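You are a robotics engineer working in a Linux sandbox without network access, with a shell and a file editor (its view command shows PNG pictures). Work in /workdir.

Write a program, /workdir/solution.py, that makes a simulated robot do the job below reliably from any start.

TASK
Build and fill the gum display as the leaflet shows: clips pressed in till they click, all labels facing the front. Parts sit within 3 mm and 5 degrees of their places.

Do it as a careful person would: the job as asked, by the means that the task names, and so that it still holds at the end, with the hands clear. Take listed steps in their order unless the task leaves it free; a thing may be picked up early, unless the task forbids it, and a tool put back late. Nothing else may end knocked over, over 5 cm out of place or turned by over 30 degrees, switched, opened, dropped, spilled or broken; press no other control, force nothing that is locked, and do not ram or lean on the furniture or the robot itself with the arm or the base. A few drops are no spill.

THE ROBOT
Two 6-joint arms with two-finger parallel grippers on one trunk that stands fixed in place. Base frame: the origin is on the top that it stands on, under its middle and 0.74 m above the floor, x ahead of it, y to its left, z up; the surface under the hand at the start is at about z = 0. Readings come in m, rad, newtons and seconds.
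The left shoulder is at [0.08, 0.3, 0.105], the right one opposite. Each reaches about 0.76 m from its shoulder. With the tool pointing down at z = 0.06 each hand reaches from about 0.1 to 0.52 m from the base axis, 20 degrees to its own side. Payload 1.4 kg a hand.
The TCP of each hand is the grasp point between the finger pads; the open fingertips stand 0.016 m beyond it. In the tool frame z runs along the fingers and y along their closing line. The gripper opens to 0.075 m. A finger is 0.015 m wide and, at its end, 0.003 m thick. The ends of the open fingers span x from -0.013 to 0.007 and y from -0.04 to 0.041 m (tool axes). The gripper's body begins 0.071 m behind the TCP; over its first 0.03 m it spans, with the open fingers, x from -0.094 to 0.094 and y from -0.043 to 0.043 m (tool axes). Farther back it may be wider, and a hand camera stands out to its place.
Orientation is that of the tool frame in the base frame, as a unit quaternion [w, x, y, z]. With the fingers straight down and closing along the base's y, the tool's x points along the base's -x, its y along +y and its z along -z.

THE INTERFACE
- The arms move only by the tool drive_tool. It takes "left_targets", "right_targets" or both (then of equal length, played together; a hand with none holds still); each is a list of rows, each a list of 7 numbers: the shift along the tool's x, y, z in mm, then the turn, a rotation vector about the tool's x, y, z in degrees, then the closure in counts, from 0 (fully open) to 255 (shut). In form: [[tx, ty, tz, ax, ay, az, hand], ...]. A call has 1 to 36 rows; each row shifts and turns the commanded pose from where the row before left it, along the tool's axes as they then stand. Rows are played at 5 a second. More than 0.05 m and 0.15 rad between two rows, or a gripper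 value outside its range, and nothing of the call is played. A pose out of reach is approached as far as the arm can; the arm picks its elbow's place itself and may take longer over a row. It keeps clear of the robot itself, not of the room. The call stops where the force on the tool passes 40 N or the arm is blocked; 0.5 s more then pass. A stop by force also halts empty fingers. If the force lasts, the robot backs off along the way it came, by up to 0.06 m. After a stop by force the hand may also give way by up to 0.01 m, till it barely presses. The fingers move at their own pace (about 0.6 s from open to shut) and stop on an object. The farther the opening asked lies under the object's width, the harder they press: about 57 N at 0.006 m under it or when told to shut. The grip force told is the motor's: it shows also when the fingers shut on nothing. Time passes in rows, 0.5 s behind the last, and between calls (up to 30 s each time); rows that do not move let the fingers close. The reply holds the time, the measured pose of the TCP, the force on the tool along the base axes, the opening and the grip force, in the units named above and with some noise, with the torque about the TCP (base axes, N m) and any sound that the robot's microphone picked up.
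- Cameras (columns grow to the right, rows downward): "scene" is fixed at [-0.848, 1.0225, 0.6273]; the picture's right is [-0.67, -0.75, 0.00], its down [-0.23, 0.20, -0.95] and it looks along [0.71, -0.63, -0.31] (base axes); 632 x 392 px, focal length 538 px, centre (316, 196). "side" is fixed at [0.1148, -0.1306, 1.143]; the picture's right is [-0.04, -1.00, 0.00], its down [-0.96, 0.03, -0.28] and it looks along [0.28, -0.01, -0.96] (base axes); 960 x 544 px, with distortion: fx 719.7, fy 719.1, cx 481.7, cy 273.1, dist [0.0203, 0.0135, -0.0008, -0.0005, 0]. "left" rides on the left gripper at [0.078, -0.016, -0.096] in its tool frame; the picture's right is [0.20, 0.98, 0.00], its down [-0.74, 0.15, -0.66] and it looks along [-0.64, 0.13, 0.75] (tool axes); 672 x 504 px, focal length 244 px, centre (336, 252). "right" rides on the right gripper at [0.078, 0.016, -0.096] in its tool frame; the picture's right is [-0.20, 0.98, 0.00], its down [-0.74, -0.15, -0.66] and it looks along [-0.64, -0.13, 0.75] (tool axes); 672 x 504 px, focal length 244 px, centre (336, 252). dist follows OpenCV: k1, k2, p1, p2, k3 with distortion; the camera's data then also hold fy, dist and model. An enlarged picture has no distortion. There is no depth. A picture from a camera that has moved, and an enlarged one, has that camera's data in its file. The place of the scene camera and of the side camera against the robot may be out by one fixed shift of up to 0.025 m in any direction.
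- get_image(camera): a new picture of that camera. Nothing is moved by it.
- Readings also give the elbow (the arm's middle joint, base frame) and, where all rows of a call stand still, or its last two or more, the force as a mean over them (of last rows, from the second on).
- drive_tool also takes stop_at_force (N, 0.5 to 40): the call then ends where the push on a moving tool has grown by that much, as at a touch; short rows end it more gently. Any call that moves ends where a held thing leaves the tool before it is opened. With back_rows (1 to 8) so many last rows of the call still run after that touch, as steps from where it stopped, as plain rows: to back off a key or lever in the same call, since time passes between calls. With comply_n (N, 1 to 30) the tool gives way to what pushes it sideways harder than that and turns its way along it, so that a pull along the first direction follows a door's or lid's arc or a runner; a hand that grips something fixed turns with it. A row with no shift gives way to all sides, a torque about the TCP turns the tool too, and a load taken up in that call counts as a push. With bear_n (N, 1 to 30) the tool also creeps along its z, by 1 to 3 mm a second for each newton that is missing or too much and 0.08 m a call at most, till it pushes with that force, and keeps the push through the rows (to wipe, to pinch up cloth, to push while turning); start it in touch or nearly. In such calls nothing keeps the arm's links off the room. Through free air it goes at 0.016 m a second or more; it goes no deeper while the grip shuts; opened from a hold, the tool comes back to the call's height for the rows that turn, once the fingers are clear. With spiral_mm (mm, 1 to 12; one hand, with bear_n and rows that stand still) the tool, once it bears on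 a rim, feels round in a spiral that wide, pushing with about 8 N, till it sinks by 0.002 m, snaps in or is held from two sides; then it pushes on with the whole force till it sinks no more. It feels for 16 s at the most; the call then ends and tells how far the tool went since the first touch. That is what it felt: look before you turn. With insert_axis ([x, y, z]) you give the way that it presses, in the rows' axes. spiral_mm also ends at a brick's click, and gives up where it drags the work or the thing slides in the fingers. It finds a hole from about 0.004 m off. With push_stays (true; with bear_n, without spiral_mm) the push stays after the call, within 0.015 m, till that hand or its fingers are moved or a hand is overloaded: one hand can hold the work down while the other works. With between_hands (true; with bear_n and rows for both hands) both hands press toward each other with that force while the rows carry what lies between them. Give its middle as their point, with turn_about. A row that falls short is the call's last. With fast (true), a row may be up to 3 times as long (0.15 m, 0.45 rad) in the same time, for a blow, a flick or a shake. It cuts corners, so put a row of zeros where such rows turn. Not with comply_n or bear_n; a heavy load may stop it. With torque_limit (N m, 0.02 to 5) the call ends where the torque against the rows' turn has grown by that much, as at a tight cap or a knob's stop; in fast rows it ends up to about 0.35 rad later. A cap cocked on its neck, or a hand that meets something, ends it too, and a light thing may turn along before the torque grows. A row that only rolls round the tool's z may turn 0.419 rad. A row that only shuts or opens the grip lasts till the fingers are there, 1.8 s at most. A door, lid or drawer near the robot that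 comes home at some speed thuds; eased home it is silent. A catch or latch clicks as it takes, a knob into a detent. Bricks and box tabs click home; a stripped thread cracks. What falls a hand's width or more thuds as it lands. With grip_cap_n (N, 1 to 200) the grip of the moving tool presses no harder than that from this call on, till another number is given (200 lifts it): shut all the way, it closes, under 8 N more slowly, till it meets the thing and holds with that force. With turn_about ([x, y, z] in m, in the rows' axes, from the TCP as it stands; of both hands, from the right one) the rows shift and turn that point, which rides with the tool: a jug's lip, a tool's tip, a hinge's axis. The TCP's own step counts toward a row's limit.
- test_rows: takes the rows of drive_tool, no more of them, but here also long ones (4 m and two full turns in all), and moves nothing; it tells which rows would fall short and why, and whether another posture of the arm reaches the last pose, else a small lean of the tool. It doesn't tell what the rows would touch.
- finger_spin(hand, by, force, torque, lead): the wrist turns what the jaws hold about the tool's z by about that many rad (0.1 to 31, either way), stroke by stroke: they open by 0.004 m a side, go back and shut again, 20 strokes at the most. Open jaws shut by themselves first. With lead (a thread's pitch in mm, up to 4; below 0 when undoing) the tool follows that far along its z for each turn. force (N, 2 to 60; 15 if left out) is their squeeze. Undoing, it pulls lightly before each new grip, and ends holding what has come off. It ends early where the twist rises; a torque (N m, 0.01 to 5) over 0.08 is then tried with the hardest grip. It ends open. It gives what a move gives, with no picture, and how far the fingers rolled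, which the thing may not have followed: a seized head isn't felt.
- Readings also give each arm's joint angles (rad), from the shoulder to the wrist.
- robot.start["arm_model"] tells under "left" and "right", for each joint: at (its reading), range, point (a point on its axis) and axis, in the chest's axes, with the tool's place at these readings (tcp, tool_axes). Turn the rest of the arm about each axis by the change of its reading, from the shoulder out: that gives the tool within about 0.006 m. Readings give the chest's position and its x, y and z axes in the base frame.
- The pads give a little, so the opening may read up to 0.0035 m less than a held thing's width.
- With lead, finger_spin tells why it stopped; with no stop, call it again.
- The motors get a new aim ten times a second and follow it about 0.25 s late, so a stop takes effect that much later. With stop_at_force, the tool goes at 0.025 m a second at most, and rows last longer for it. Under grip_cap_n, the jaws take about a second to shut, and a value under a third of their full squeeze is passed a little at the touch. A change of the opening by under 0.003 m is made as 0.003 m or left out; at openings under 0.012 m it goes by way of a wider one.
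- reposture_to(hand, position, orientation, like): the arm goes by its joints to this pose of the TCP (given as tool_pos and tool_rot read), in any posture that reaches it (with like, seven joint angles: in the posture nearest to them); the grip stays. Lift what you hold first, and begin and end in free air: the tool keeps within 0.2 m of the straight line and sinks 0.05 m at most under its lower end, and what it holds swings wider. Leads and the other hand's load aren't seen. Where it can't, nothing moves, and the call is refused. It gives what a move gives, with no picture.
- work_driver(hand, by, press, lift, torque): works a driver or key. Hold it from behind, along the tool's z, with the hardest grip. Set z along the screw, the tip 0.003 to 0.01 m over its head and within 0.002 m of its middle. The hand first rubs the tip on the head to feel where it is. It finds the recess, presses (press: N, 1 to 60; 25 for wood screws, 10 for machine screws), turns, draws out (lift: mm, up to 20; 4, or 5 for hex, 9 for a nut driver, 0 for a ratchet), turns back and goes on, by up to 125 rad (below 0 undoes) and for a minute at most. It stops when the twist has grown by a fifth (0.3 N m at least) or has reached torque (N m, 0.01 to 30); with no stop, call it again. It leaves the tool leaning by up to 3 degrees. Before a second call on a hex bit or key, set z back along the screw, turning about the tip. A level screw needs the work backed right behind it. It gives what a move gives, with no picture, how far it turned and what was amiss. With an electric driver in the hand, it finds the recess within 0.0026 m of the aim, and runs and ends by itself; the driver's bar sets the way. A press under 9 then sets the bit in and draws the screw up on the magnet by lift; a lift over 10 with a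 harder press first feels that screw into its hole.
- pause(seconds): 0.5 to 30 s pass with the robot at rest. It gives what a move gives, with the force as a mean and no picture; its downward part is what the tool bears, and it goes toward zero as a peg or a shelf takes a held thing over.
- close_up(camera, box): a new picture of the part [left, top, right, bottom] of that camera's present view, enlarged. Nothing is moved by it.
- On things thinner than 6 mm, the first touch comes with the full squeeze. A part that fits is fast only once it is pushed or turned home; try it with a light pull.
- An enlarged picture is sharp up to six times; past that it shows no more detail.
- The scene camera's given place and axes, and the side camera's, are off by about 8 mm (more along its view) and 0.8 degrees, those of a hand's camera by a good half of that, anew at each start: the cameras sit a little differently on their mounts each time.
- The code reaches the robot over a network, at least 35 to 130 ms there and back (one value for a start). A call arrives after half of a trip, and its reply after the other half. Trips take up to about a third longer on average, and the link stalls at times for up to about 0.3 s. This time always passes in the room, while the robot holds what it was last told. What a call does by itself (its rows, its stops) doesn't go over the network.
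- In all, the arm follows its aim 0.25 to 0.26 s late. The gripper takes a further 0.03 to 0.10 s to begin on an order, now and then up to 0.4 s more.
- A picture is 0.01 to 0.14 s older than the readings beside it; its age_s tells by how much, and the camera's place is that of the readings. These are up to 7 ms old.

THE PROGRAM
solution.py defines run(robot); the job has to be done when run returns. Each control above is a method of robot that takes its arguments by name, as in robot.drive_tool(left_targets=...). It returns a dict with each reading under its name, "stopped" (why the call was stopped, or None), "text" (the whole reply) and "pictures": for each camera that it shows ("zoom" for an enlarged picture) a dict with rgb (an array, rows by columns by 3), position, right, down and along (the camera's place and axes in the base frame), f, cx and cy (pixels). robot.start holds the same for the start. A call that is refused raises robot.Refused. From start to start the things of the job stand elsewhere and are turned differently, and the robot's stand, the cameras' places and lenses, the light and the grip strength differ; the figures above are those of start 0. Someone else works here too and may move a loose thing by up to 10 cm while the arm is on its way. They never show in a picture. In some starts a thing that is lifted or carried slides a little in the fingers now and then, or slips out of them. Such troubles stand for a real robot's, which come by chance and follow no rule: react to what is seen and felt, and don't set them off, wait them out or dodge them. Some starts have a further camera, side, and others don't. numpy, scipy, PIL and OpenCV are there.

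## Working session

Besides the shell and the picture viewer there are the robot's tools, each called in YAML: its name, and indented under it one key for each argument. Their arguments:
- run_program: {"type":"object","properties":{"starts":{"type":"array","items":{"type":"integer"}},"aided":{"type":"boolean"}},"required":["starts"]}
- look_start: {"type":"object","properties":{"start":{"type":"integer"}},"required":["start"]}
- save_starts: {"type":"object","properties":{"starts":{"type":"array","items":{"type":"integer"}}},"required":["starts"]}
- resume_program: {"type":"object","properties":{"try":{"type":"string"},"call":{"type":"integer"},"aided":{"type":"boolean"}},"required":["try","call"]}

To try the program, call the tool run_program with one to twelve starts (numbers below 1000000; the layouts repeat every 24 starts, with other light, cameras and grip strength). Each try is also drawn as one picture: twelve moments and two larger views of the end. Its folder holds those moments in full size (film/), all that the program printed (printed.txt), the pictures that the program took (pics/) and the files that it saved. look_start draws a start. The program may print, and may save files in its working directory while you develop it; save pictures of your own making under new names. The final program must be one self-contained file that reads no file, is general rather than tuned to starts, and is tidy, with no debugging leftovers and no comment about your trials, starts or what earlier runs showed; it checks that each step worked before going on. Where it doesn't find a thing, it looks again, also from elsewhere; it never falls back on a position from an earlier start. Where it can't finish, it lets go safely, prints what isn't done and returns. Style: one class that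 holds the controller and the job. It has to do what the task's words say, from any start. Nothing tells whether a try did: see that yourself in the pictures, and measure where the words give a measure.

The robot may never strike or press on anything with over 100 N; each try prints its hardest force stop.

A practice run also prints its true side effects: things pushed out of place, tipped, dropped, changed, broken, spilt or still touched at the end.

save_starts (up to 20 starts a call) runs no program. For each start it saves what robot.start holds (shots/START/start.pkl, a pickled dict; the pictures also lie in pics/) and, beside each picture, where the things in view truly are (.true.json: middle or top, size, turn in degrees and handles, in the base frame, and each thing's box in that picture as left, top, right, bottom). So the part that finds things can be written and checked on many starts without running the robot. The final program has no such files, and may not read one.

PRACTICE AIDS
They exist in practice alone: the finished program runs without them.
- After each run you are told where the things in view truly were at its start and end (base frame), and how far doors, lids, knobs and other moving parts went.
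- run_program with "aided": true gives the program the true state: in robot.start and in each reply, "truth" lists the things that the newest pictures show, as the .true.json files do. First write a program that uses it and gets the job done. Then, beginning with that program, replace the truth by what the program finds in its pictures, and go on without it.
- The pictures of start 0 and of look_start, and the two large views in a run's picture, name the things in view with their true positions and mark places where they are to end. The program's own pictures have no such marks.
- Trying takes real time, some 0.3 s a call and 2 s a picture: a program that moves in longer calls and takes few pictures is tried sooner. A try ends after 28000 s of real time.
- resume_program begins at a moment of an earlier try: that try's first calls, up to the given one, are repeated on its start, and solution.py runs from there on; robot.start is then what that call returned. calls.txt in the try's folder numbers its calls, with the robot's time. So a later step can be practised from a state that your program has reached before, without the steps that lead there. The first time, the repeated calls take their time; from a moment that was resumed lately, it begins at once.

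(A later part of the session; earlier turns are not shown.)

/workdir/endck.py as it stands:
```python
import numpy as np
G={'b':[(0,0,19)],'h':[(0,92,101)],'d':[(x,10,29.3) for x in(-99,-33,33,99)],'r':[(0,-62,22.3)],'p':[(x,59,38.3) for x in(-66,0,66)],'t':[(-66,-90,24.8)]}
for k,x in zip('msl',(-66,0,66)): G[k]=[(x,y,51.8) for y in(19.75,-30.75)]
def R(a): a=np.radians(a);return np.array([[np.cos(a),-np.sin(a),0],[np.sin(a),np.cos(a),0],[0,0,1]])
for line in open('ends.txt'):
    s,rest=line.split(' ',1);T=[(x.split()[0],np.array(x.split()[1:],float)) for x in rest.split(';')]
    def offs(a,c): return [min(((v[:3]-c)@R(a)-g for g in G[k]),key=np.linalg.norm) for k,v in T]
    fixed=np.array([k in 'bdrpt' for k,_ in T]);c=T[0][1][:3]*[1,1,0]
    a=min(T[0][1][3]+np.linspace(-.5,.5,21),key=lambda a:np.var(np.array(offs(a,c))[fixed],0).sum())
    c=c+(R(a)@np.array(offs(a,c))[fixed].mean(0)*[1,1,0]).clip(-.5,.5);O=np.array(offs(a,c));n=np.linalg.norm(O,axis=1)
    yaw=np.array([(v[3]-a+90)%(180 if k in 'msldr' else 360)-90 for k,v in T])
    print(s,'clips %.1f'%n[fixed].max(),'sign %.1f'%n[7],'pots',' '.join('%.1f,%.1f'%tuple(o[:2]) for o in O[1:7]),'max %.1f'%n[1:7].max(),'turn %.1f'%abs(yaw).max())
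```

View /workdir/v/a.jpg

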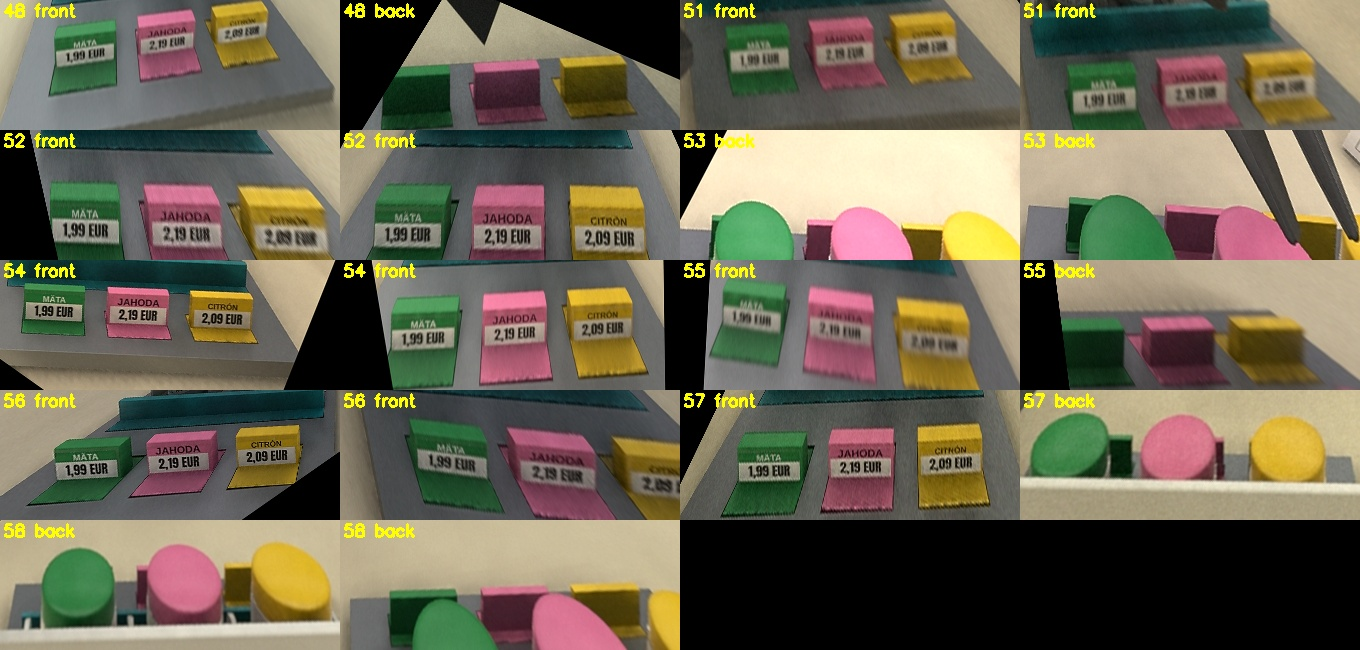

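run_program:
  starts: [60,61,62,63,64,65,66,67,68,69,70,71]
  aided: false

```text
start 60: the program ran to its end; ended at 1667 s after 1103 calls; force stops 0; side effects: none; picture: runs/032_start60/film.png
truly, at the start (base frame, m): display base middle [0.272, -0.192, 0.019], turned -1.0 degrees; mint gum pot middle [0.099, -0.438, 0.038], turned 48.0 degrees; mint gum pot middle [0.272, -0.365, 0.038], turned -42.0 degrees; strawberry gum pot middle [0.463, -0.513, 0.038], turned 20.0 degrees; strawberry gum pot middle [0.313, -0.458, 0.038], turned 10.0 degrees; lemon gum pot middle [0.474, -0.29, 0.038], turned 142.0 degrees; lemon gum pot middle [0.476, -0.407, 0.038], turned -109.0 degrees; header sign middle [0.335, -0.622, 0.089], turned -180.0 degrees; lane divider middle [0.191, -0.02, 0.005], turned 102.0 degrees; lane divider middle [0.158, 0.103, 0.005], turned 5.0 degrees; lane divider middle [0.262, 0.248, 0.005], turned 166.0 degrees; lane divider middle [0.434, 0.277, 0.005], turned -170.0 degrees; front rail middle [0.449, 0.133, 0.005], turned -7.0 degrees; pusher middle [0.334, 0.007, 0.012], turned 79.0 degrees; mint price ticket middle [0.211, -0.713, 0.004], turned -10.0 degrees; pusher middle [0.507, -0.155, 0.012], turned 95.0 degrees
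truly, at the end (base frame, m): display base middle [0.272, -0.192, 0.019], turned -1.0 degrees; mint gum pot middle [0.205, -0.221, 0.052], turned -2.0 degrees; mint gum pot middle [0.205, -0.171, 0.052], turned -1.0 degrees; strawberry gum pot middle [0.27, -0.223, 0.052], turned -2.0 degrees; strawberry gum pot middle [0.273, -0.172, 0.052], turned 179.0 degrees; lemon gum pot middle [0.337, -0.175, 0.052], turned 179.0 degrees; lemon gum pot middle [0.337, -0.224, 0.052], turned 179.0 degrees; header sign middle [0.274, -0.1, 0.101], turned -1.0 degrees; lane divider middle [0.305, -0.183, 0.029], turned 178.0 degrees; lane divider middle [0.371, -0.185, 0.029], turned 179.0 degrees; lane divider middle [0.239, -0.181, 0.029], turned 178.0 degrees; lane divider middle [0.173, -0.18, 0.029], turned 179.0 degrees; front rail middle [0.27, -0.254, 0.022], turned -1.0 degrees; pusher middle [0.207, -0.132, 0.038], turned -1.0 degrees; mint price ticket middle [0.204, -0.281, 0.025], turned -1.0 degrees; pusher middle [0.339, -0.135, 0.038], turned -1.0 degrees
The display is built and filled.

start 61: the simulator could not run this start; take another

start 62: the program ran to its end; ended at 1729 s after 1088 calls; force stops 0; side effects: none; picture: runs/032_start62/film.png
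truly, at the start (base frame, m): display base middle [0.371, -0.141, 0.019], turned -91.0 degrees; mint gum pot middle [0.495, -0.613, 0.038], turned 98.0 degrees; mint gum pot middle [0.152, -0.56, 0.038], turned -175.0 degrees; strawberry gum pot middle [0.385, -0.309, 0.038], turned -157.0 degrees; strawberry gum pot middle [0.156, -0.23, 0.038], turned -49.0 degrees; lemon gum pot middle [0.191, -0.396, 0.038], turned 11.0 degrees; lemon gum pot middle [0.504, -0.521, 0.038], turned 97.0 degrees; header sign middle [0.329, -0.561, 0.089], turned 179.0 degrees; lane divider middle [0.367, 0.119, 0.005], turned 79.0 degrees; lane divider middle [0.164, 0.246, 0.005], turned 171.0 degrees; lane divider middle [0.559, 0.037, 0.005], turned 14.0 degrees; lane divider middle [0.134, -0.008, 0.005], turned 116.0 degrees; front rail middle [0.41, 0.204, 0.005], turned -170.0 degrees; pusher middle [0.102, -0.131, 0.012], turned 65.0 degrees; mint price ticket middle [0.39, -0.428, 0.004], turned -180.0 degrees; pusher middle [0.409, 0.299, 0.012], turned -21.0 degrees
truly, at the end (base frame, m): display base middle [0.371, -0.141, 0.019], turned -91.0 degrees; mint gum pot middle [0.342, -0.074, 0.052], turned 88.0 degrees; mint gum pot middle [0.393, -0.076, 0.052], turned -92.0 degrees; strawberry gum pot middle [0.391, -0.141, 0.052], turned -92.0 degrees; strawberry gum pot middle [0.341, -0.141, 0.052], turned 89.0 degrees; lemon gum pot middle [0.389, -0.207, 0.052], turned 89.0 degrees; lemon gum pot middle [0.339, -0.206, 0.052], turned 89.0 degrees; header sign middle [0.463, -0.144, 0.101], turned -92.0 degrees; lane divider middle [0.38, -0.175, 0.029], turned 89.0 degrees; lane divider middle [0.382, -0.109, 0.029], turned 89.0 degrees; lane divider middle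 [0.379, -0.241, 0.029], turned 89.0 degrees; lane divider middle [0.383, -0.043, 0.029], turned 89.0 degrees; front rail middle [0.309, -0.14, 0.022], turned -91.0 degrees; pusher middle [0.428, -0.209, 0.038], turned -91.0 degrees; mint price ticket middle [0.283, -0.073, 0.025], turned -91.0 degrees; pusher middle [0.43, -0.143, 0.038], turned -92.0 degrees
The display is built and filled.

start 63: the simulator could not run this start; take another

start 64: the simulator could not run this start; take another

start 65: the program ran to its end; ended at 1749 s after 1100 calls; force stops 0; side effects: none; picture: runs/032_start65/film.png
truly, at the start (base frame, m): display base middle [0.274, -0.103, 0.019], turned 19.0 degrees; mint gum pot middle [0.424, -0.428, 0.038], turned -86.0 degrees; mint gum pot middle [0.526, -0.119, 0.038], turned -152.0 degrees; strawberry gum pot middle [0.458, -0.27, 0.038], turned -13.0 degrees; strawberry gum pot middle [0.497, -0.387, 0.038], turned -16.0 degrees; lemon gum pot middle [0.242, -0.386, 0.038], turned -169.0 degrees; lemon gum pot middle [0.566, -0.323, 0.038], turned 132.0 degrees; header sign middle [0.479, -0.491, 0.089], turned -168.0 degrees; lane divider middle [0.299, 0.074, 0.02], turned -78.0 degrees; lane divider middle [0.434, 0.121, 0.005], turned -116.0 degrees; lane divider middle [0.28, 0.162, 0.005], turned 148.0 degrees; lane divider middle [0.177, 0.116, 0.005], turned -6.0 degrees; front rail middle [0.328, 0.388, 0.005], turned -13.0 degrees; pusher middle [0.511, -0.03, 0.012], turned -45.0 degrees; mint price ticket middle [0.327, -0.289, 0.004], turned 49.0 degrees; pusher middle [0.382, 0.297, 0.012], turned 68.0 degrees
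truly, at the end (base frame, m): display base middle [0.274, -0.103, 0.019], turned 19.0 degrees; mint gum pot middle [0.221, -0.152, 0.052], turned -162.0 degrees; mint gum pot middle [0.206, -0.106, 0.052], turned -161.0 degrees; strawberry gum pot middle [0.267, -0.085, 0.052], turned 19.0 degrees; strawberry gum pot middle [0.285, -0.133, 0.052], turned -162.0 degrees; lemon gum pot middle [0.33, -0.064, 0.052], turned 19.0 degrees; lemon gum pot middle [0.346, -0.112, 0.052], turned -161.0 degrees; header sign middle [0.244, -0.016, 0.101], turned 19.0 degrees; lane divider middle [0.177, -0.125, 0.029], turned 19.0 degrees; lane divider middle [0.302, -0.083, 0.029], turned -161.0 degrees; lane divider middle [0.24, -0.104, 0.029], turned -162.0 degrees; lane divider middle [0.365, -0.062, 0.029], turned -161.0 degrees; front rail middle [0.294, -0.162, 0.022], turned 19.0 degrees; pusher middle [0.318, -0.026, 0.038], turned 19.0 degrees; mint price ticket middle [0.24, -0.21, 0.025], turned 19.0 degrees; pusher middle [0.193, -0.068, 0.038], turned 18.0 degrees
The display is built and filled.

start 66: the program ran to its end; ended at 2130 s after 1397 calls; force stops 0; side effects: none; picture: runs/032_start66/film.png
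truly, at the start (base frame, m): display base middle [0.404, -0.188, 0.019], turned -90.0 degrees; mint gum pot middle [0.398, -0.527, 0.038], turned 88.0 degrees; mint gum pot middle [0.192, -0.391, 0.038], turned 47.0 degrees; strawberry gum pot middle [0.432, -0.384, 0.038], turned -158.0 degrees; strawberry gum pot middle [0.658, -0.446, 0.038], turned 80.0 degrees; lemon gum pot middle [0.529, -0.441, 0.038], turned 147.0 degrees; lemon gum pot middle [0.346, -0.44, 0.038], turned 33.0 degrees; header sign middle [0.453, -0.609, 0.089], turned -173.0 degrees; lane divider middle [0.474, 0.163, 0.005], turned 8.0 degrees; lane divider middle [0.147, 0.172, 0.005], turned -106.0 degrees; lane divider middle [0.194, 0.009, 0.005], turned -161.0 degrees; lane divider middle [0.375, 0.065, 0.005], turned 102.0 degrees; front rail middle [0.36, 0.288, 0.005], turned -87.0 degrees; pusher middle [0.259, 0.131, 0.012], turned -172.0 degrees; mint price ticket middle [0.165, -0.484, 0.004], turned -70.0 degrees; pusher middle [0.27, 0.036, 0.012], turned 148.0 degrees
truly, at the end (base frame, m): display base middle [0.404, -0.188, 0.019], turned -90.0 degrees; mint gum pot middle [0.373, -0.123, 0.052], turned 90.0 degrees; mint gum pot middle [0.422, -0.123, 0.052], turned 90.0 degrees; strawberry gum pot middle [0.424, -0.188, 0.052], turned -90.0 degrees; strawberry gum pot middle [0.373, -0.187, 0.052], turned 90.0 degrees; lemon gum pot middle [0.373, -0.255, 0.052], turned 90.0 degrees; lemon gum pot middle [0.424, -0.255, 0.052], turned 90.0 degrees; header sign middle [0.495, -0.187, 0.101], turned -90.0 degrees; lane divider middle [0.414, -0.221, 0.029], turned 90.0 degrees; lane divider middle [0.413, -0.155, 0.029], turned 90.0 degrees; lane divider middle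 [0.413, -0.089, 0.029], turned 90.0 degrees; lane divider middle [0.414, -0.287, 0.029], turned 90.0 degrees; front rail middle [0.342, -0.189, 0.022], turned 90.0 degrees; pusher middle [0.462, -0.122, 0.039], turned -90.0 degrees; mint price ticket middle [0.313, -0.123, 0.025], turned -89.0 degrees; pusher middle [0.463, -0.188, 0.038], turned -90.0 degrees
The display is built and filled.

start 67: the program ran to its end; ended at 1600 s after 1071 calls; force stops 0; side effects: none; picture: runs/032_start67/film.png
truly, at the start (base frame, m): display base middle [0.361, -0.145, 0.019], turned -83.0 degrees; mint gum pot middle [0.353, -0.416, 0.038], turned -150.0 degrees; mint gum pot middle [0.097, -0.457, 0.038], turned 88.0 degrees; strawberry gum pot middle [0.132, -0.177, 0.038], turned 79.0 degrees; strawberry gum pot middle [0.455, -0.333, 0.038], turned -28.0 degrees; lemon gum pot middle [0.215, -0.489, 0.038], turned 54.0 degrees; lemon gum pot middle [0.214, -0.35, 0.038], turned 7.0 degrees; header sign middle [0.377, -0.536, 0.089], turned -171.0 degrees; lane divider middle [0.263, 0.076, 0.005], turned -52.0 degrees; lane divider middle [0.205, -0.145, 0.005], turned -165.0 degrees; lane divider middle [0.117, 0.089, 0.005], turned 35.0 degrees; lane divider middle [0.27, 0.322, 0.005], turned -93.0 degrees; front rail middle [0.372, 0.23, 0.005], turned 0.0 degrees; pusher middle [0.411, 0.035, 0.012], turned -38.0 degrees; mint price ticket middle [0.368, -0.33, 0.004], turned 5.0 degrees; pusher middle [0.159, 0.207, 0.012], turned 105.0 degrees
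truly, at the end (base frame, m): display base middle [0.361, -0.145, 0.019], turned -83.0 degrees; mint gum pot middle [0.373, -0.078, 0.052], turned -84.0 degrees; mint gum pot middle [0.323, -0.085, 0.052], turned -83.0 degrees; strawberry gum pot middle [0.331, -0.149, 0.052], turned -83.0 degrees; strawberry gum pot middle [0.38, -0.143, 0.052], turned -82.0 degrees; lemon gum pot middle [0.39, -0.208, 0.052], turned 97.0 degrees; lemon gum pot middle [0.339, -0.215, 0.052], turned -83.0 degrees; header sign middle [0.452, -0.135, 0.101], turned -83.0 degrees; lane divider middle [0.367, -0.111, 0.029], turned 97.0 degrees; lane divider middle [0.375, -0.177, 0.029], turned 97.0 degrees; lane divider middle [0.383, -0.242, 0.029], turned 97.0 degrees; lane divider middle [0.359, -0.046, 0.029], turned 97.0 degrees; front rail middle [0.299, -0.153, 0.022], turned 97.0 degrees; pusher middle [0.411, -0.073, 0.038], turned -83.0 degrees; mint price ticket middle [0.264, -0.091, 0.025], turned -83.0 degrees; pusher middle [0.428, -0.204, 0.038], turned -84.0 degrees
The display is built and filled.

start 68: the program ran to its end; ended at 1679 s after 1083 calls; force stops 0; side effects: none; picture: runs/032_start68/film.png
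truly, at the start (base frame, m): display base middle [0.356, -0.214, 0.019], turned -81.0 degrees; mint gum pot middle [0.438, -0.405, 0.038], turned 124.0 degrees; mint gum pot middle [0.476, -0.488, 0.038], turned 3.0 degrees; strawberry gum pot middle [0.313, -0.524, 0.038], turned 175.0 degrees; strawberry gum pot middle [0.228, -0.515, 0.038], turned -113.0 degrees; lemon gum pot middle [0.29, -0.414, 0.038], turned -75.0 degrees; lemon gum pot middle [0.524, -0.693, 0.038], turned 137.0 degrees; header sign middle [0.411, -0.62, 0.089], turned -169.0 degrees; lane divider middle [0.401, -0.005, 0.005], turned -103.0 degrees; lane divider middle [0.169, -0.227, 0.005], turned 43.0 degrees; lane divider middle [0.087, -0.098, 0.005], turned 116.0 degrees; lane divider middle [0.282, 0.018, 0.006], turned -176.0 degrees; front rail middle [0.363, 0.234, 0.005], turned 26.0 degrees; pusher middle [0.238, 0.084, 0.012], turned 29.0 degrees; mint price ticket middle [0.154, -0.357, 0.004], turned -171.0 degrees; pusher middle [0.121, 0.103, 0.012], turned -54.0 degrees
truly, at the end (base frame, m): display base middle [0.356, -0.215, 0.019], turned -81.0 degrees; mint gum pot middle [0.364, -0.146, 0.052], turned 100.0 degrees; mint gum pot middle [0.316, -0.154, 0.052], turned 99.0 degrees; strawberry gum pot middle [0.325, -0.219, 0.052], turned -81.0 degrees; strawberry gum pot middle [0.376, -0.212, 0.052], turned -80.0 degrees; lemon gum pot middle [0.387, -0.277, 0.052], turned -80.0 degrees; lemon gum pot middle [0.337, -0.285, 0.052], turned 99.0 degrees; header sign middle [0.446, -0.199, 0.101], turned -81.0 degrees; lane divider middle [0.371, -0.245, 0.029], turned 99.0 degrees; lane divider middle [0.382, -0.311, 0.029], turned 99.0 degrees; lane divider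 middle [0.36, -0.18, 0.029], turned 99.0 degrees; lane divider middle [0.35, -0.115, 0.029], turned 99.0 degrees; front rail middle [0.295, -0.225, 0.022], turned 99.0 degrees; pusher middle [0.403, -0.14, 0.038], turned -80.0 degrees; mint price ticket middle [0.256, -0.164, 0.025], turned -81.0 degrees; pusher middle [0.414, -0.205, 0.038], turned -81.0 degrees
The display is built and filled.

start 69: the program ran to its end; ended at 1819 s after 1194 calls; force stops 0; side effects: none; picture: runs/032_start69/film.png
truly, at the start (base frame, m): display base middle [0.433, -0.206, 0.019], turned -75.0 degrees; mint gum pot middle [0.281, -0.302, 0.038], turned 136.0 degrees; mint gum pot middle [0.305, -0.393, 0.038], turned -107.0 degrees; strawberry gum pot middle [0.423, -0.516, 0.038], turned -97.0 degrees; strawberry gum pot middle [0.209, -0.54, 0.038], turned 5.0 degrees; lemon gum pot middle [0.48, -0.377, 0.038], turned 61.0 degrees; lemon gum pot middle [0.578, -0.71, 0.038], turned -137.0 degrees; header sign middle [0.494, -0.625, 0.089], turned -165.0 degrees; lane divider middle [0.198, -0.167, 0.005], turned 0.0 degrees; lane divider middle [0.186, -0.048, 0.02], turned -107.0 degrees; lane divider middle [0.559, 0.142, 0.005], turned -161.0 degrees; lane divider middle [0.319, 0.013, 0.005], turned -73.0 degrees; front rail middle [0.305, 0.268, 0.005], turned -56.0 degrees; pusher middle [0.466, 0.025, 0.012], turned -141.0 degrees; mint price ticket middle [0.465, -0.718, 0.004], turned -95.0 degrees; pusher middle [0.095, 0.049, 0.012], turned 65.0 degrees
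truly, at the end (base frame, m): display base middle [0.433, -0.206, 0.019], turned -75.0 degrees; mint gum pot middle [0.388, -0.151, 0.052], turned 104.0 degrees; mint gum pot middle [0.436, -0.137, 0.052], turned -75.0 degrees; strawberry gum pot middle [0.405, -0.214, 0.052], turned -76.0 degrees; strawberry gum pot middle [0.453, -0.2, 0.052], turned 105.0 degrees; lemon gum pot middle [0.47, -0.264, 0.052], turned 105.0 degrees; lemon gum pot middle [0.421, -0.277, 0.052], turned -75.0 degrees; header sign middle [0.522, -0.182, 0.101], turned -75.0 degrees; lane divider middle [0.452, -0.235, 0.029], turned 105.0 degrees; lane divider middle [0.418, -0.107, 0.029], turned -75.0 degrees; lane divider middle [0.468, -0.299, 0.029], turned 105.0 degrees; lane divider middle [0.435, -0.171, 0.029], turned 105.0 degrees; front rail middle [0.374, -0.222, 0.022], turned -75.0 degrees; pusher middle [0.474, -0.127, 0.038], turned -76.0 degrees; mint price ticket middle [0.33, -0.165, 0.025], turned -75.0 degrees; pusher middle [0.507, -0.254, 0.038], turned -75.0 degrees
The display is built and filled.

start 70: the program ran to its end; ended at 1811 s after 1176 calls; force stops 1, the hardest at 40 N; side effects: none; picture: runs/032_start70/film.png
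truly, at the start (base frame, m): display base middle [0.419, -0.208, 0.019], turned -84.0 degrees; mint gum pot middle [0.527, -0.477, 0.038], turned -11.0 degrees; mint gum pot middle [0.477, -0.381, 0.038], turned -75.0 degrees; strawberry gum pot middle [0.353, -0.557, 0.038], turned -156.0 degrees; strawberry gum pot middle [0.351, -0.471, 0.038], turned 177.0 degrees; lemon gum pot middle [0.483, -0.716, 0.038], turned 176.0 degrees; lemon gum pot middle [0.3, -0.385, 0.038], turned 97.0 degrees; header sign middle [0.432, -0.629, 0.089], turned -174.0 degrees; lane divider middle [0.226, -0.174, 0.005], turned -139.0 degrees; lane divider middle [0.289, -0.037, 0.005], turned 64.0 degrees; lane divider middle [0.506, 0.132, 0.005], turned -174.0 degrees; lane divider middle [0.413, 0.047, 0.005], turned 41.0 degrees; front rail middle [0.316, 0.201, 0.005], turned -174.0 degrees; pusher middle [0.269, 0.14, 0.012], turned 104.0 degrees; mint price ticket middle [0.233, -0.577, 0.004], turned 14.0 degrees; pusher middle [0.417, -0.058, 0.012], turned 63.0 degrees
truly, at the end (base frame, m): display base middle [0.419, -0.208, 0.019], turned -84.0 degrees; mint gum pot middle [0.382, -0.146, 0.052], turned 96.0 degrees; mint gum pot middle [0.432, -0.141, 0.052], turned -83.0 degrees; strawberry gum pot middle [0.389, -0.211, 0.052], turned -84.0 degrees; strawberry gum pot middle [0.439, -0.206, 0.052], turned -84.0 degrees; lemon gum pot middle [0.397, -0.277, 0.052], turned -84.0 degrees; lemon gum pot middle [0.446, -0.272, 0.052], turned 97.0 degrees; header sign middle [0.51, -0.199, 0.101], turned -84.0 degrees; lane divider middle [0.425, -0.175, 0.029], turned 96.0 degrees; lane divider middle [0.432, -0.24, 0.029], turned 96.0 degrees; lane divider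 middle [0.418, -0.109, 0.029], turned 96.0 degrees; lane divider middle [0.439, -0.306, 0.029], turned 96.0 degrees; front rail middle [0.357, -0.215, 0.022], turned 96.0 degrees; pusher middle [0.47, -0.136, 0.038], turned -84.0 degrees; mint price ticket middle [0.322, -0.153, 0.025], turned -84.0 degrees; pusher middle [0.477, -0.202, 0.038], turned -84.0 degrees
The display is built and filled.

start 71: the program ran to its end; ended at 1970 s after 1235 calls; force stops 0; side effects: none; picture: runs/032_start71/film.png
truly, at the start (base frame, m): display base middle [0.421, -0.222, 0.019], turned -84.0 degrees; mint gum pot middle [0.341, -0.423, 0.038], turned 51.0 degrees; mint gum pot middle [0.42, -0.491, 0.038], turned 5.0 degrees; strawberry gum pot middle [0.61, -0.733, 0.038], turned -45.0 degrees; strawberry gum pot middle [0.302, -0.544, 0.038], turned -135.0 degrees; lemon gum pot middle [0.252, -0.356, 0.038], turned -66.0 degrees; lemon gum pot middle [0.274, -0.64, 0.038], turned 113.0 degrees; header sign middle [0.436, -0.643, 0.089], turned -174.0 degrees; lane divider middle [0.259, -0.039, 0.005], turned -39.0 degrees; lane divider middle [0.228, -0.222, 0.005], turned -108.0 degrees; lane divider middle [0.506, 0.117, 0.005], turned 177.0 degrees; lane divider middle [0.381, 0.018, 0.005], turned 12.0 degrees; front rail middle [0.264, 0.207, 0.005], turned -170.0 degrees; pusher middle [0.464, -0.041, 0.012], turned -34.0 degrees; mint price ticket middle [0.522, -0.512, 0.004], turned 29.0 degrees; pusher middle [0.307, 0.081, 0.012], turned 172.0 degrees
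truly, at the end (base frame, m): display base middle [0.421, -0.222, 0.019], turned -84.0 degrees; mint gum pot middle [0.433, -0.154, 0.052], turned 96.0 degrees; mint gum pot middle [0.384, -0.161, 0.052], turned 96.0 degrees; strawberry gum pot middle [0.392, -0.226, 0.052], turned -84.0 degrees; strawberry gum pot middle [0.441, -0.22, 0.052], turned -83.0 degrees; lemon gum pot middle [0.449, -0.286, 0.052], turned -84.0 degrees; lemon gum pot middle [0.398, -0.291, 0.052], turned 97.0 degrees; header sign middle [0.512, -0.213, 0.101], turned -84.0 degrees; lane divider middle [0.427, -0.188, 0.029], turned 96.0 degrees; lane divider middle [0.442, -0.32, 0.029], turned 97.0 degrees; lane divider middle [0.42, -0.123, 0.029], turned 97.0 degrees; lane divider middle [0.435, -0.254, 0.029], turned 96.0 degrees; front rail middle [0.359, -0.229, 0.022], turned 96.0 degrees; pusher middle [0.48, -0.216, 0.038], turned -84.0 degrees; mint price ticket middle [0.324, -0.167, 0.025], turned -84.0 degrees; pusher middle [0.472, -0.15, 0.038], turned -84.0 degrees
The display is built and filled.
```

```bash
cd /workdir; for s in 61 63 64; do echo $s $(ls runs/032_start$s/pics/*.png | wc -l) $(stat -c %y runs/032_start$s/pics) $(stat -c %y runs/032_start$s/printed.txt); done
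cat >> ends.txt <<'E'
60 b 272 -192 19 -1;m 205 -221 52 -2;m 205 -171 52 -1;s 270 -223 52 -2;s 273 -172 52 179;l 337 -175 52 179;l 337 -224 52 179;h 274 -100 101 -1;d 305 -183 29 178;d 371 -185 29 179;d 239 -181 29 178;d 173 -180 29 179;r 270 -254 22 -1;p 207 -132 38 -1;t 204 -281 25 -1;p 339 -135 38 -1
62 b 371 -141 19 -91;m 342 -74 52 88;m 393 -76 52 -92;s 391 -141 52 -92;s 341 -141 52 89;l 389 -207 52 89;l 339 -206 52 89;h 463 -144 101 -92;d 380 -175 29 89;d 382 -109 29 89;d 379 -241 29 89;d 383 -43 29 89;r 309 -140 22 -91;p 428 -209 38 -91;t 283 -73 25 -91;p 430 -143 38 -92
65 b 274 -103 19 19;m 221 -152 52 -162;m 206 -106 52 -161;s 267 -85 52 19;s 285 -133 52 -162;l 330 -64 52 19;l 346 -112 52 -161;h 244 -16 101 19;d 177 -125 29 19;d 302 -83 29 -161;d 240 -104 29 -162;d 365 -62 29 -161;r 294 -162 22 19;p 318 -26 38 19;t 240 -210 25 19;p 193 -68 38 18
66 b 404 -188 19 -90;m 373 -123 52 90;m 422 -123 52 90;s 424 -188 52 -90;s 373 -187 52 90;l 373 -255 52 90;l 424 -255 52 90;h 495 -187 101 -90;d 414 -221 29 90;d 413 -155 29 90;d 413 -89 29 90;d 414 -287 29 90;r 342 -189 22 90;p 462 -122 39 -90;t 313 -123 25 -89;p 463 -188 38 -90
67 b 361 -145 19 -83;m 373 -78 52 -84;m 323 -85 52 -83;s 331 -149 52 -83;s 380 -143 52 -82;l 390 -208 52 97;l 339 -215 52 -83;h 452 -135 101 -83;d 367 -111 29 97;d 375 -177 29 97;d 383 -242 29 97;d 359 -46 29 97;r 299 -153 22 97;p 411 -73 38 -83;t 264 -91 25 -83;p 428 -204 38 -84
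68 b 356 -215 19 -81;m 364 -146 52 100;m 316 -154 52 99;s 325 -219 52 -81;s 376 -212 52 -80;l 387 -277 52 -80;l 337 -285 52 99;h 446 -199 101 -81;d 371 -245 29 99;d 382 -311 29 99;d 360 -180 29 99;d 350 -115 29 99;r 295 -225 22 99;p 403 -140 38 -80;t 256 -164 25 -81;p 414 -205 38 -81
69 b 433 -206 19 -75;m 388 -151 52 104;m 436 -137 52 -75;s 405 -214 52 -76;s 453 -200 52 105;l 470 -264 52 105;l 421 -277 52 -75;h 522 -182 101 -75;d 452 -235 29 105;d 418 -107 29 -75;d 468 -299 29 105;d 435 -171 29 105;r 374 -222 22 -75;p 474 -127 38 -76;t 330 -165 25 -75;p 507 -254 38 -75
70 b 419 -208 19 -84;m 382 -146 52 96;m 432 -141 52 -83;s 389 -211 52 -84;s 439 -206 52 -84;l 397 -277 52 -84;l 446 -272 52 97;h 510 -199 101 -84;d 425 -175 29 96;d 432 -240 29 96;d 418 -109 29 96;d 439 -306 29 96;r 357 -215 22 96;p 470 -136 38 -84;t 322 -153 25 -84;p 477 -202 38 -84
71 b 421 -222 19 -84;m 433 -154 52 96;m 384 -161 52 96;s 392 -226 52 -84;s 441 -220 52 -83;l 449 -286 52 -84;l 398 -291 52 97;h 512 -213 101 -84;d 427 -188 29 96;d 442 -320 29 97;d 420 -123 29 97;d 435 -254 29 96;r 359 -229 22 96;p 480 -216 38 -84;t 324 -167 25 -84;p 472 -150 38 -84
E
python endck.py | tail -9; python endpic.py runs/032_*; awk '{print NF}' runs/032_start70/calls.txt | sort | uniq -c; awk 'NF>4' runs/03[12]_*/calls.txt | head -20
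```

```text
61 21 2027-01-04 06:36:57.255335618 +0000 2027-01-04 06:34:54.051329728 +0000
63 20 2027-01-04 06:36:15.561102389 +0000 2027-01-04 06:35:13.752960458 +0000
64 22 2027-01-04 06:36:57.647335637 +0000 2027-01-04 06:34:52.994828976 +0000
60 clips 0.6 sign 0.3 pots -0.1,0.5 -1.2,-0.0 -1.0,0.0 0.8,0.6 -1.2,-0.9 -0.0,0.6 max 1.5 turn 0.7
62 clips 0.7 sign 0.2 pots -0.7,0.1 -0.0,0.6 -1.0,0.2 0.3,0.7 -1.0,-0.1 -0.7,0.4 max 1.1 turn 0.6
65 clips 0.7 sign 0.9 pots 0.0,1.3 0.4,-0.8 -1.0,-0.3 0.8,-1.1 -0.6,-0.5 -0.7,-0.6 max 1.3 turn 0.6
66 clips 0.8 sign 0.8 pots 0.5,0.6 0.9,-0.9 -0.1,0.6 -1.5,0.1 0.5,-0.4 0.9,0.1 max 1.5 turn 0.5
67 clips 0.7 sign 0.9 pots 0.6,0.4 1.5,0.4 -0.0,0.5 -0.0,-0.6 -0.3,1.4 0.4,0.4 max 1.5 turn 1.0
68 clips 0.6 sign 0.8 pots -0.3,-0.5 -0.3,1.3 -0.7,-0.4 0.7,0.6 0.7,0.8 0.4,0.7 max 1.4 turn 0.6
69 clips 0.7 sign 0.5 pots 1.5,0.7 0.2,0.2 0.8,1.1 -0.6,0.6 -0.3,0.7 -0.2,0.5 max 1.7 turn 0.8
70 clips 0.6 sign 0.6 pots -0.0,1.2 0.4,0.9 -0.7,1.0 -0.2,0.8 -0.2,1.8 0.2,0.6 max 1.8 turn 0.8
71 clips 0.6 sign 1.1 pots -0.5,-0.1 0.9,0.9 0.4,1.5 -0.1,0.4 0.4,0.9 -0.3,0.2 max 1.6 turn 0.6
   1176 4
```

View /workdir/v/a.jpg

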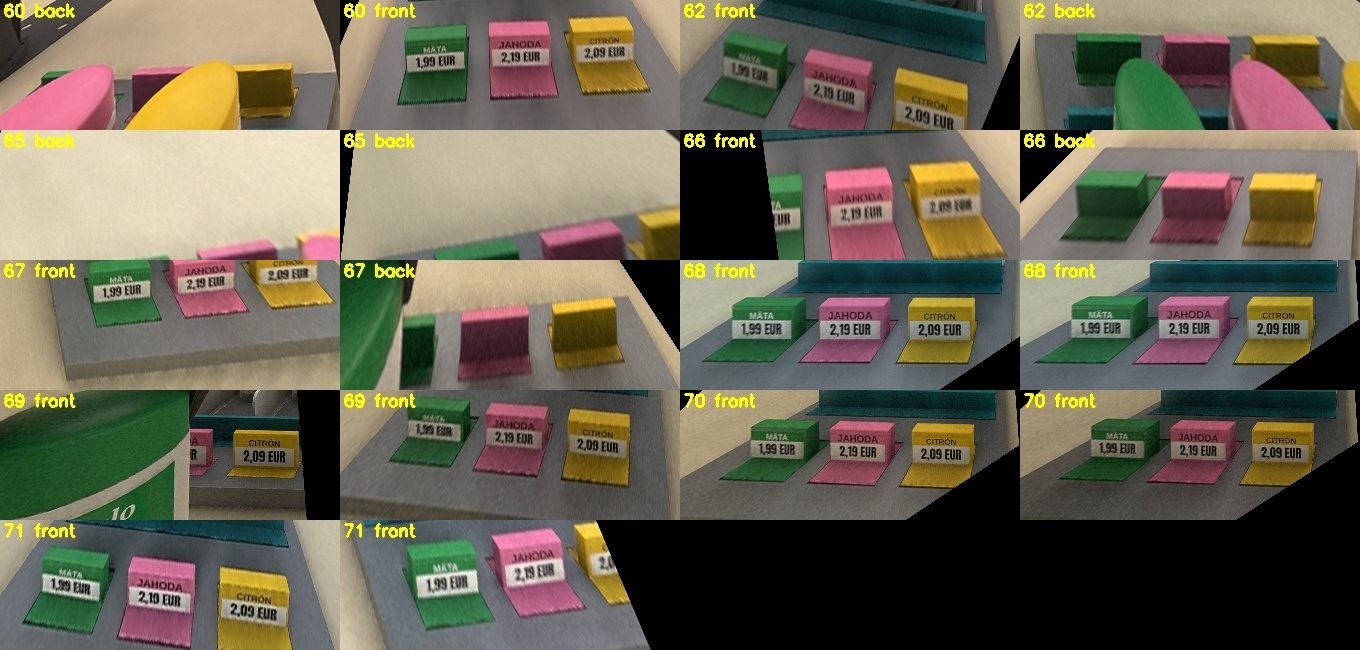

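```bash
cd /workdir && cat > cl.py <<'E'
import sys,re
for d in sys.argv[1:]:
    try: L=[l.split() for l in open(d+'/calls.txt')]
    except OSError: continue
    s=''.join({'drive_tool':'d','get_image':'g','close_up':'c','reposture_to':'r','test_rows':'T','pause':'p'}[l[3]] for l in L)
    print(d[-2:],'picks',len(re.findall('T(dT)*',s)),'tests',s.count('T'),'surveys at',[m.start() for m in re.finditer('(d+g){8}',s)][::2],'sign releases',s.count('p')//2,'gaps',[len(x) for x in re.split('T(?:dT)*',s)])
E
python cl.py runs/031_* runs/032_*
```

```text
48 picks 21 tests 21 surveys at [6] sign releases 1 gaps [68, 33, 31, 48, 49, 50, 53, 46, 20, 37, 23, 62, 46, 34, 69, 33, 35, 58, 28, 43, 73, 84]
51 picks 23 tests 23 surveys at [6, 480, 996] sign releases 2 gaps [70, 49, 65, 63, 47, 50, 50, 61, 57, 57, 22, 49, 45, 167, 30, 43, 40, 52, 26, 30, 52, 46, 74, 64]
52 picks 26 tests 26 surveys at [6] sign releases 1 gaps [70, 38, 29, 41, 30, 66, 36, 31, 20, 44, 36, 72, 39, 47, 72, 51, 51, 62, 27, 30, 42, 20, 26, 56, 45, 65, 97]
53 picks 22 tests 22 surveys at [6] sign releases 1 gaps [70, 45, 49, 48, 63, 47, 50, 47, 19, 38, 36, 32, 35, 29, 23, 50, 29, 29, 58, 28, 36, 64, 89]
54 picks 25 tests 25 surveys at [6] sign releases 1 gaps [70, 46, 48, 71, 37, 36, 50, 76, 34, 31, 56, 34, 29, 21, 45, 23, 50, 33, 12, 29, 41, 29, 20, 34, 82, 88]
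55 picks 23 tests 23 surveys at [6] sign releases 1 gaps [70, 52, 65, 49, 64, 62, 44, 20, 51, 72, 23, 64, 37, 28, 20, 79, 43, 109, 31, 42, 21, 27, 52, 90]
56 picks 21 tests 21 surveys at [6] sign releases 1 gaps [70, 50, 49, 47, 47, 49, 50, 51, 53, 22, 46, 37, 35, 37, 38, 29, 27, 42, 26, 41, 47, 85]
57 picks 25 tests 25 surveys at [6] sign releases 1 gaps [70, 47, 49, 48, 51, 48, 20, 49, 22, 47, 56, 34, 48, 20, 59, 38, 28, 30, 26, 28, 20, 26, 26, 20, 53, 87]
58 picks 24 tests 25 surveys at [6] sign releases 1 gaps [68, 77, 49, 49, 51, 47, 66, 54, 33, 54, 20, 47, 34, 28, 43, 27, 26, 56, 30, 47, 17, 29, 20, 61, 117]
60 picks 24 tests 24 surveys at [6] sign releases 1 gaps [70, 50, 49, 44, 50, 47, 48, 35, 31, 51, 23, 60, 37, 28, 22, 43, 27, 43, 28, 26, 35, 42, 55, 40, 95]
62 picks 21 tests 21 surveys at [6] sign releases 2 gaps [70, 52, 48, 48, 47, 51, 45, 48, 70, 61, 76, 34, 29, 34, 30, 49, 27, 40, 25, 48, 67, 68]
65 picks 22 tests 22 surveys at [6] sign releases 1 gaps [68, 33, 49, 48, 68, 63, 53, 22, 50, 54, 36, 43, 37, 28, 21, 78, 43, 29, 29, 57, 32, 45, 92]
66 picks 20 tests 20 surveys at [6] sign releases 1 gaps [70, 65, 60, 63, 66, 48, 53, 63, 61, 63, 51, 80, 62, 78, 33, 130, 52, 35, 56, 83, 105]
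67 picks 18 tests 18 surveys at [6] sign releases 1 gaps [70, 45, 46, 90, 71, 52, 50, 60, 69, 49, 58, 48, 31, 45, 40, 29, 43, 73, 84]
68 picks 21 tests 21 surveys at [6] sign releases 1 gaps [70, 48, 49, 49, 50, 51, 48, 49, 52, 67, 43, 48, 23, 52, 27, 28, 31, 48, 41, 21, 80, 87]
69 picks 21 tests 21 surveys at [6] sign releases 1 gaps [68, 31, 52, 54, 51, 51, 79, 49, 83, 23, 77, 37, 31, 39, 49, 39, 50, 55, 60, 61, 48, 86]
70 picks 25 tests 27 surveys at [6] sign releases 1 gaps [70, 50, 53, 49, 48, 46, 18, 53, 49, 82, 34, 27, 40, 31, 18, 10, 22, 45, 31, 48, 28, 71, 52, 20, 63, 89]
71 picks 24 tests 24 surveys at [6] sign releases 1 gaps [70, 77, 64, 45, 49, 47, 40, 33, 38, 35, 84, 38, 29, 38, 43, 23, 60, 36, 27, 39, 48, 39, 43, 62, 104]
```

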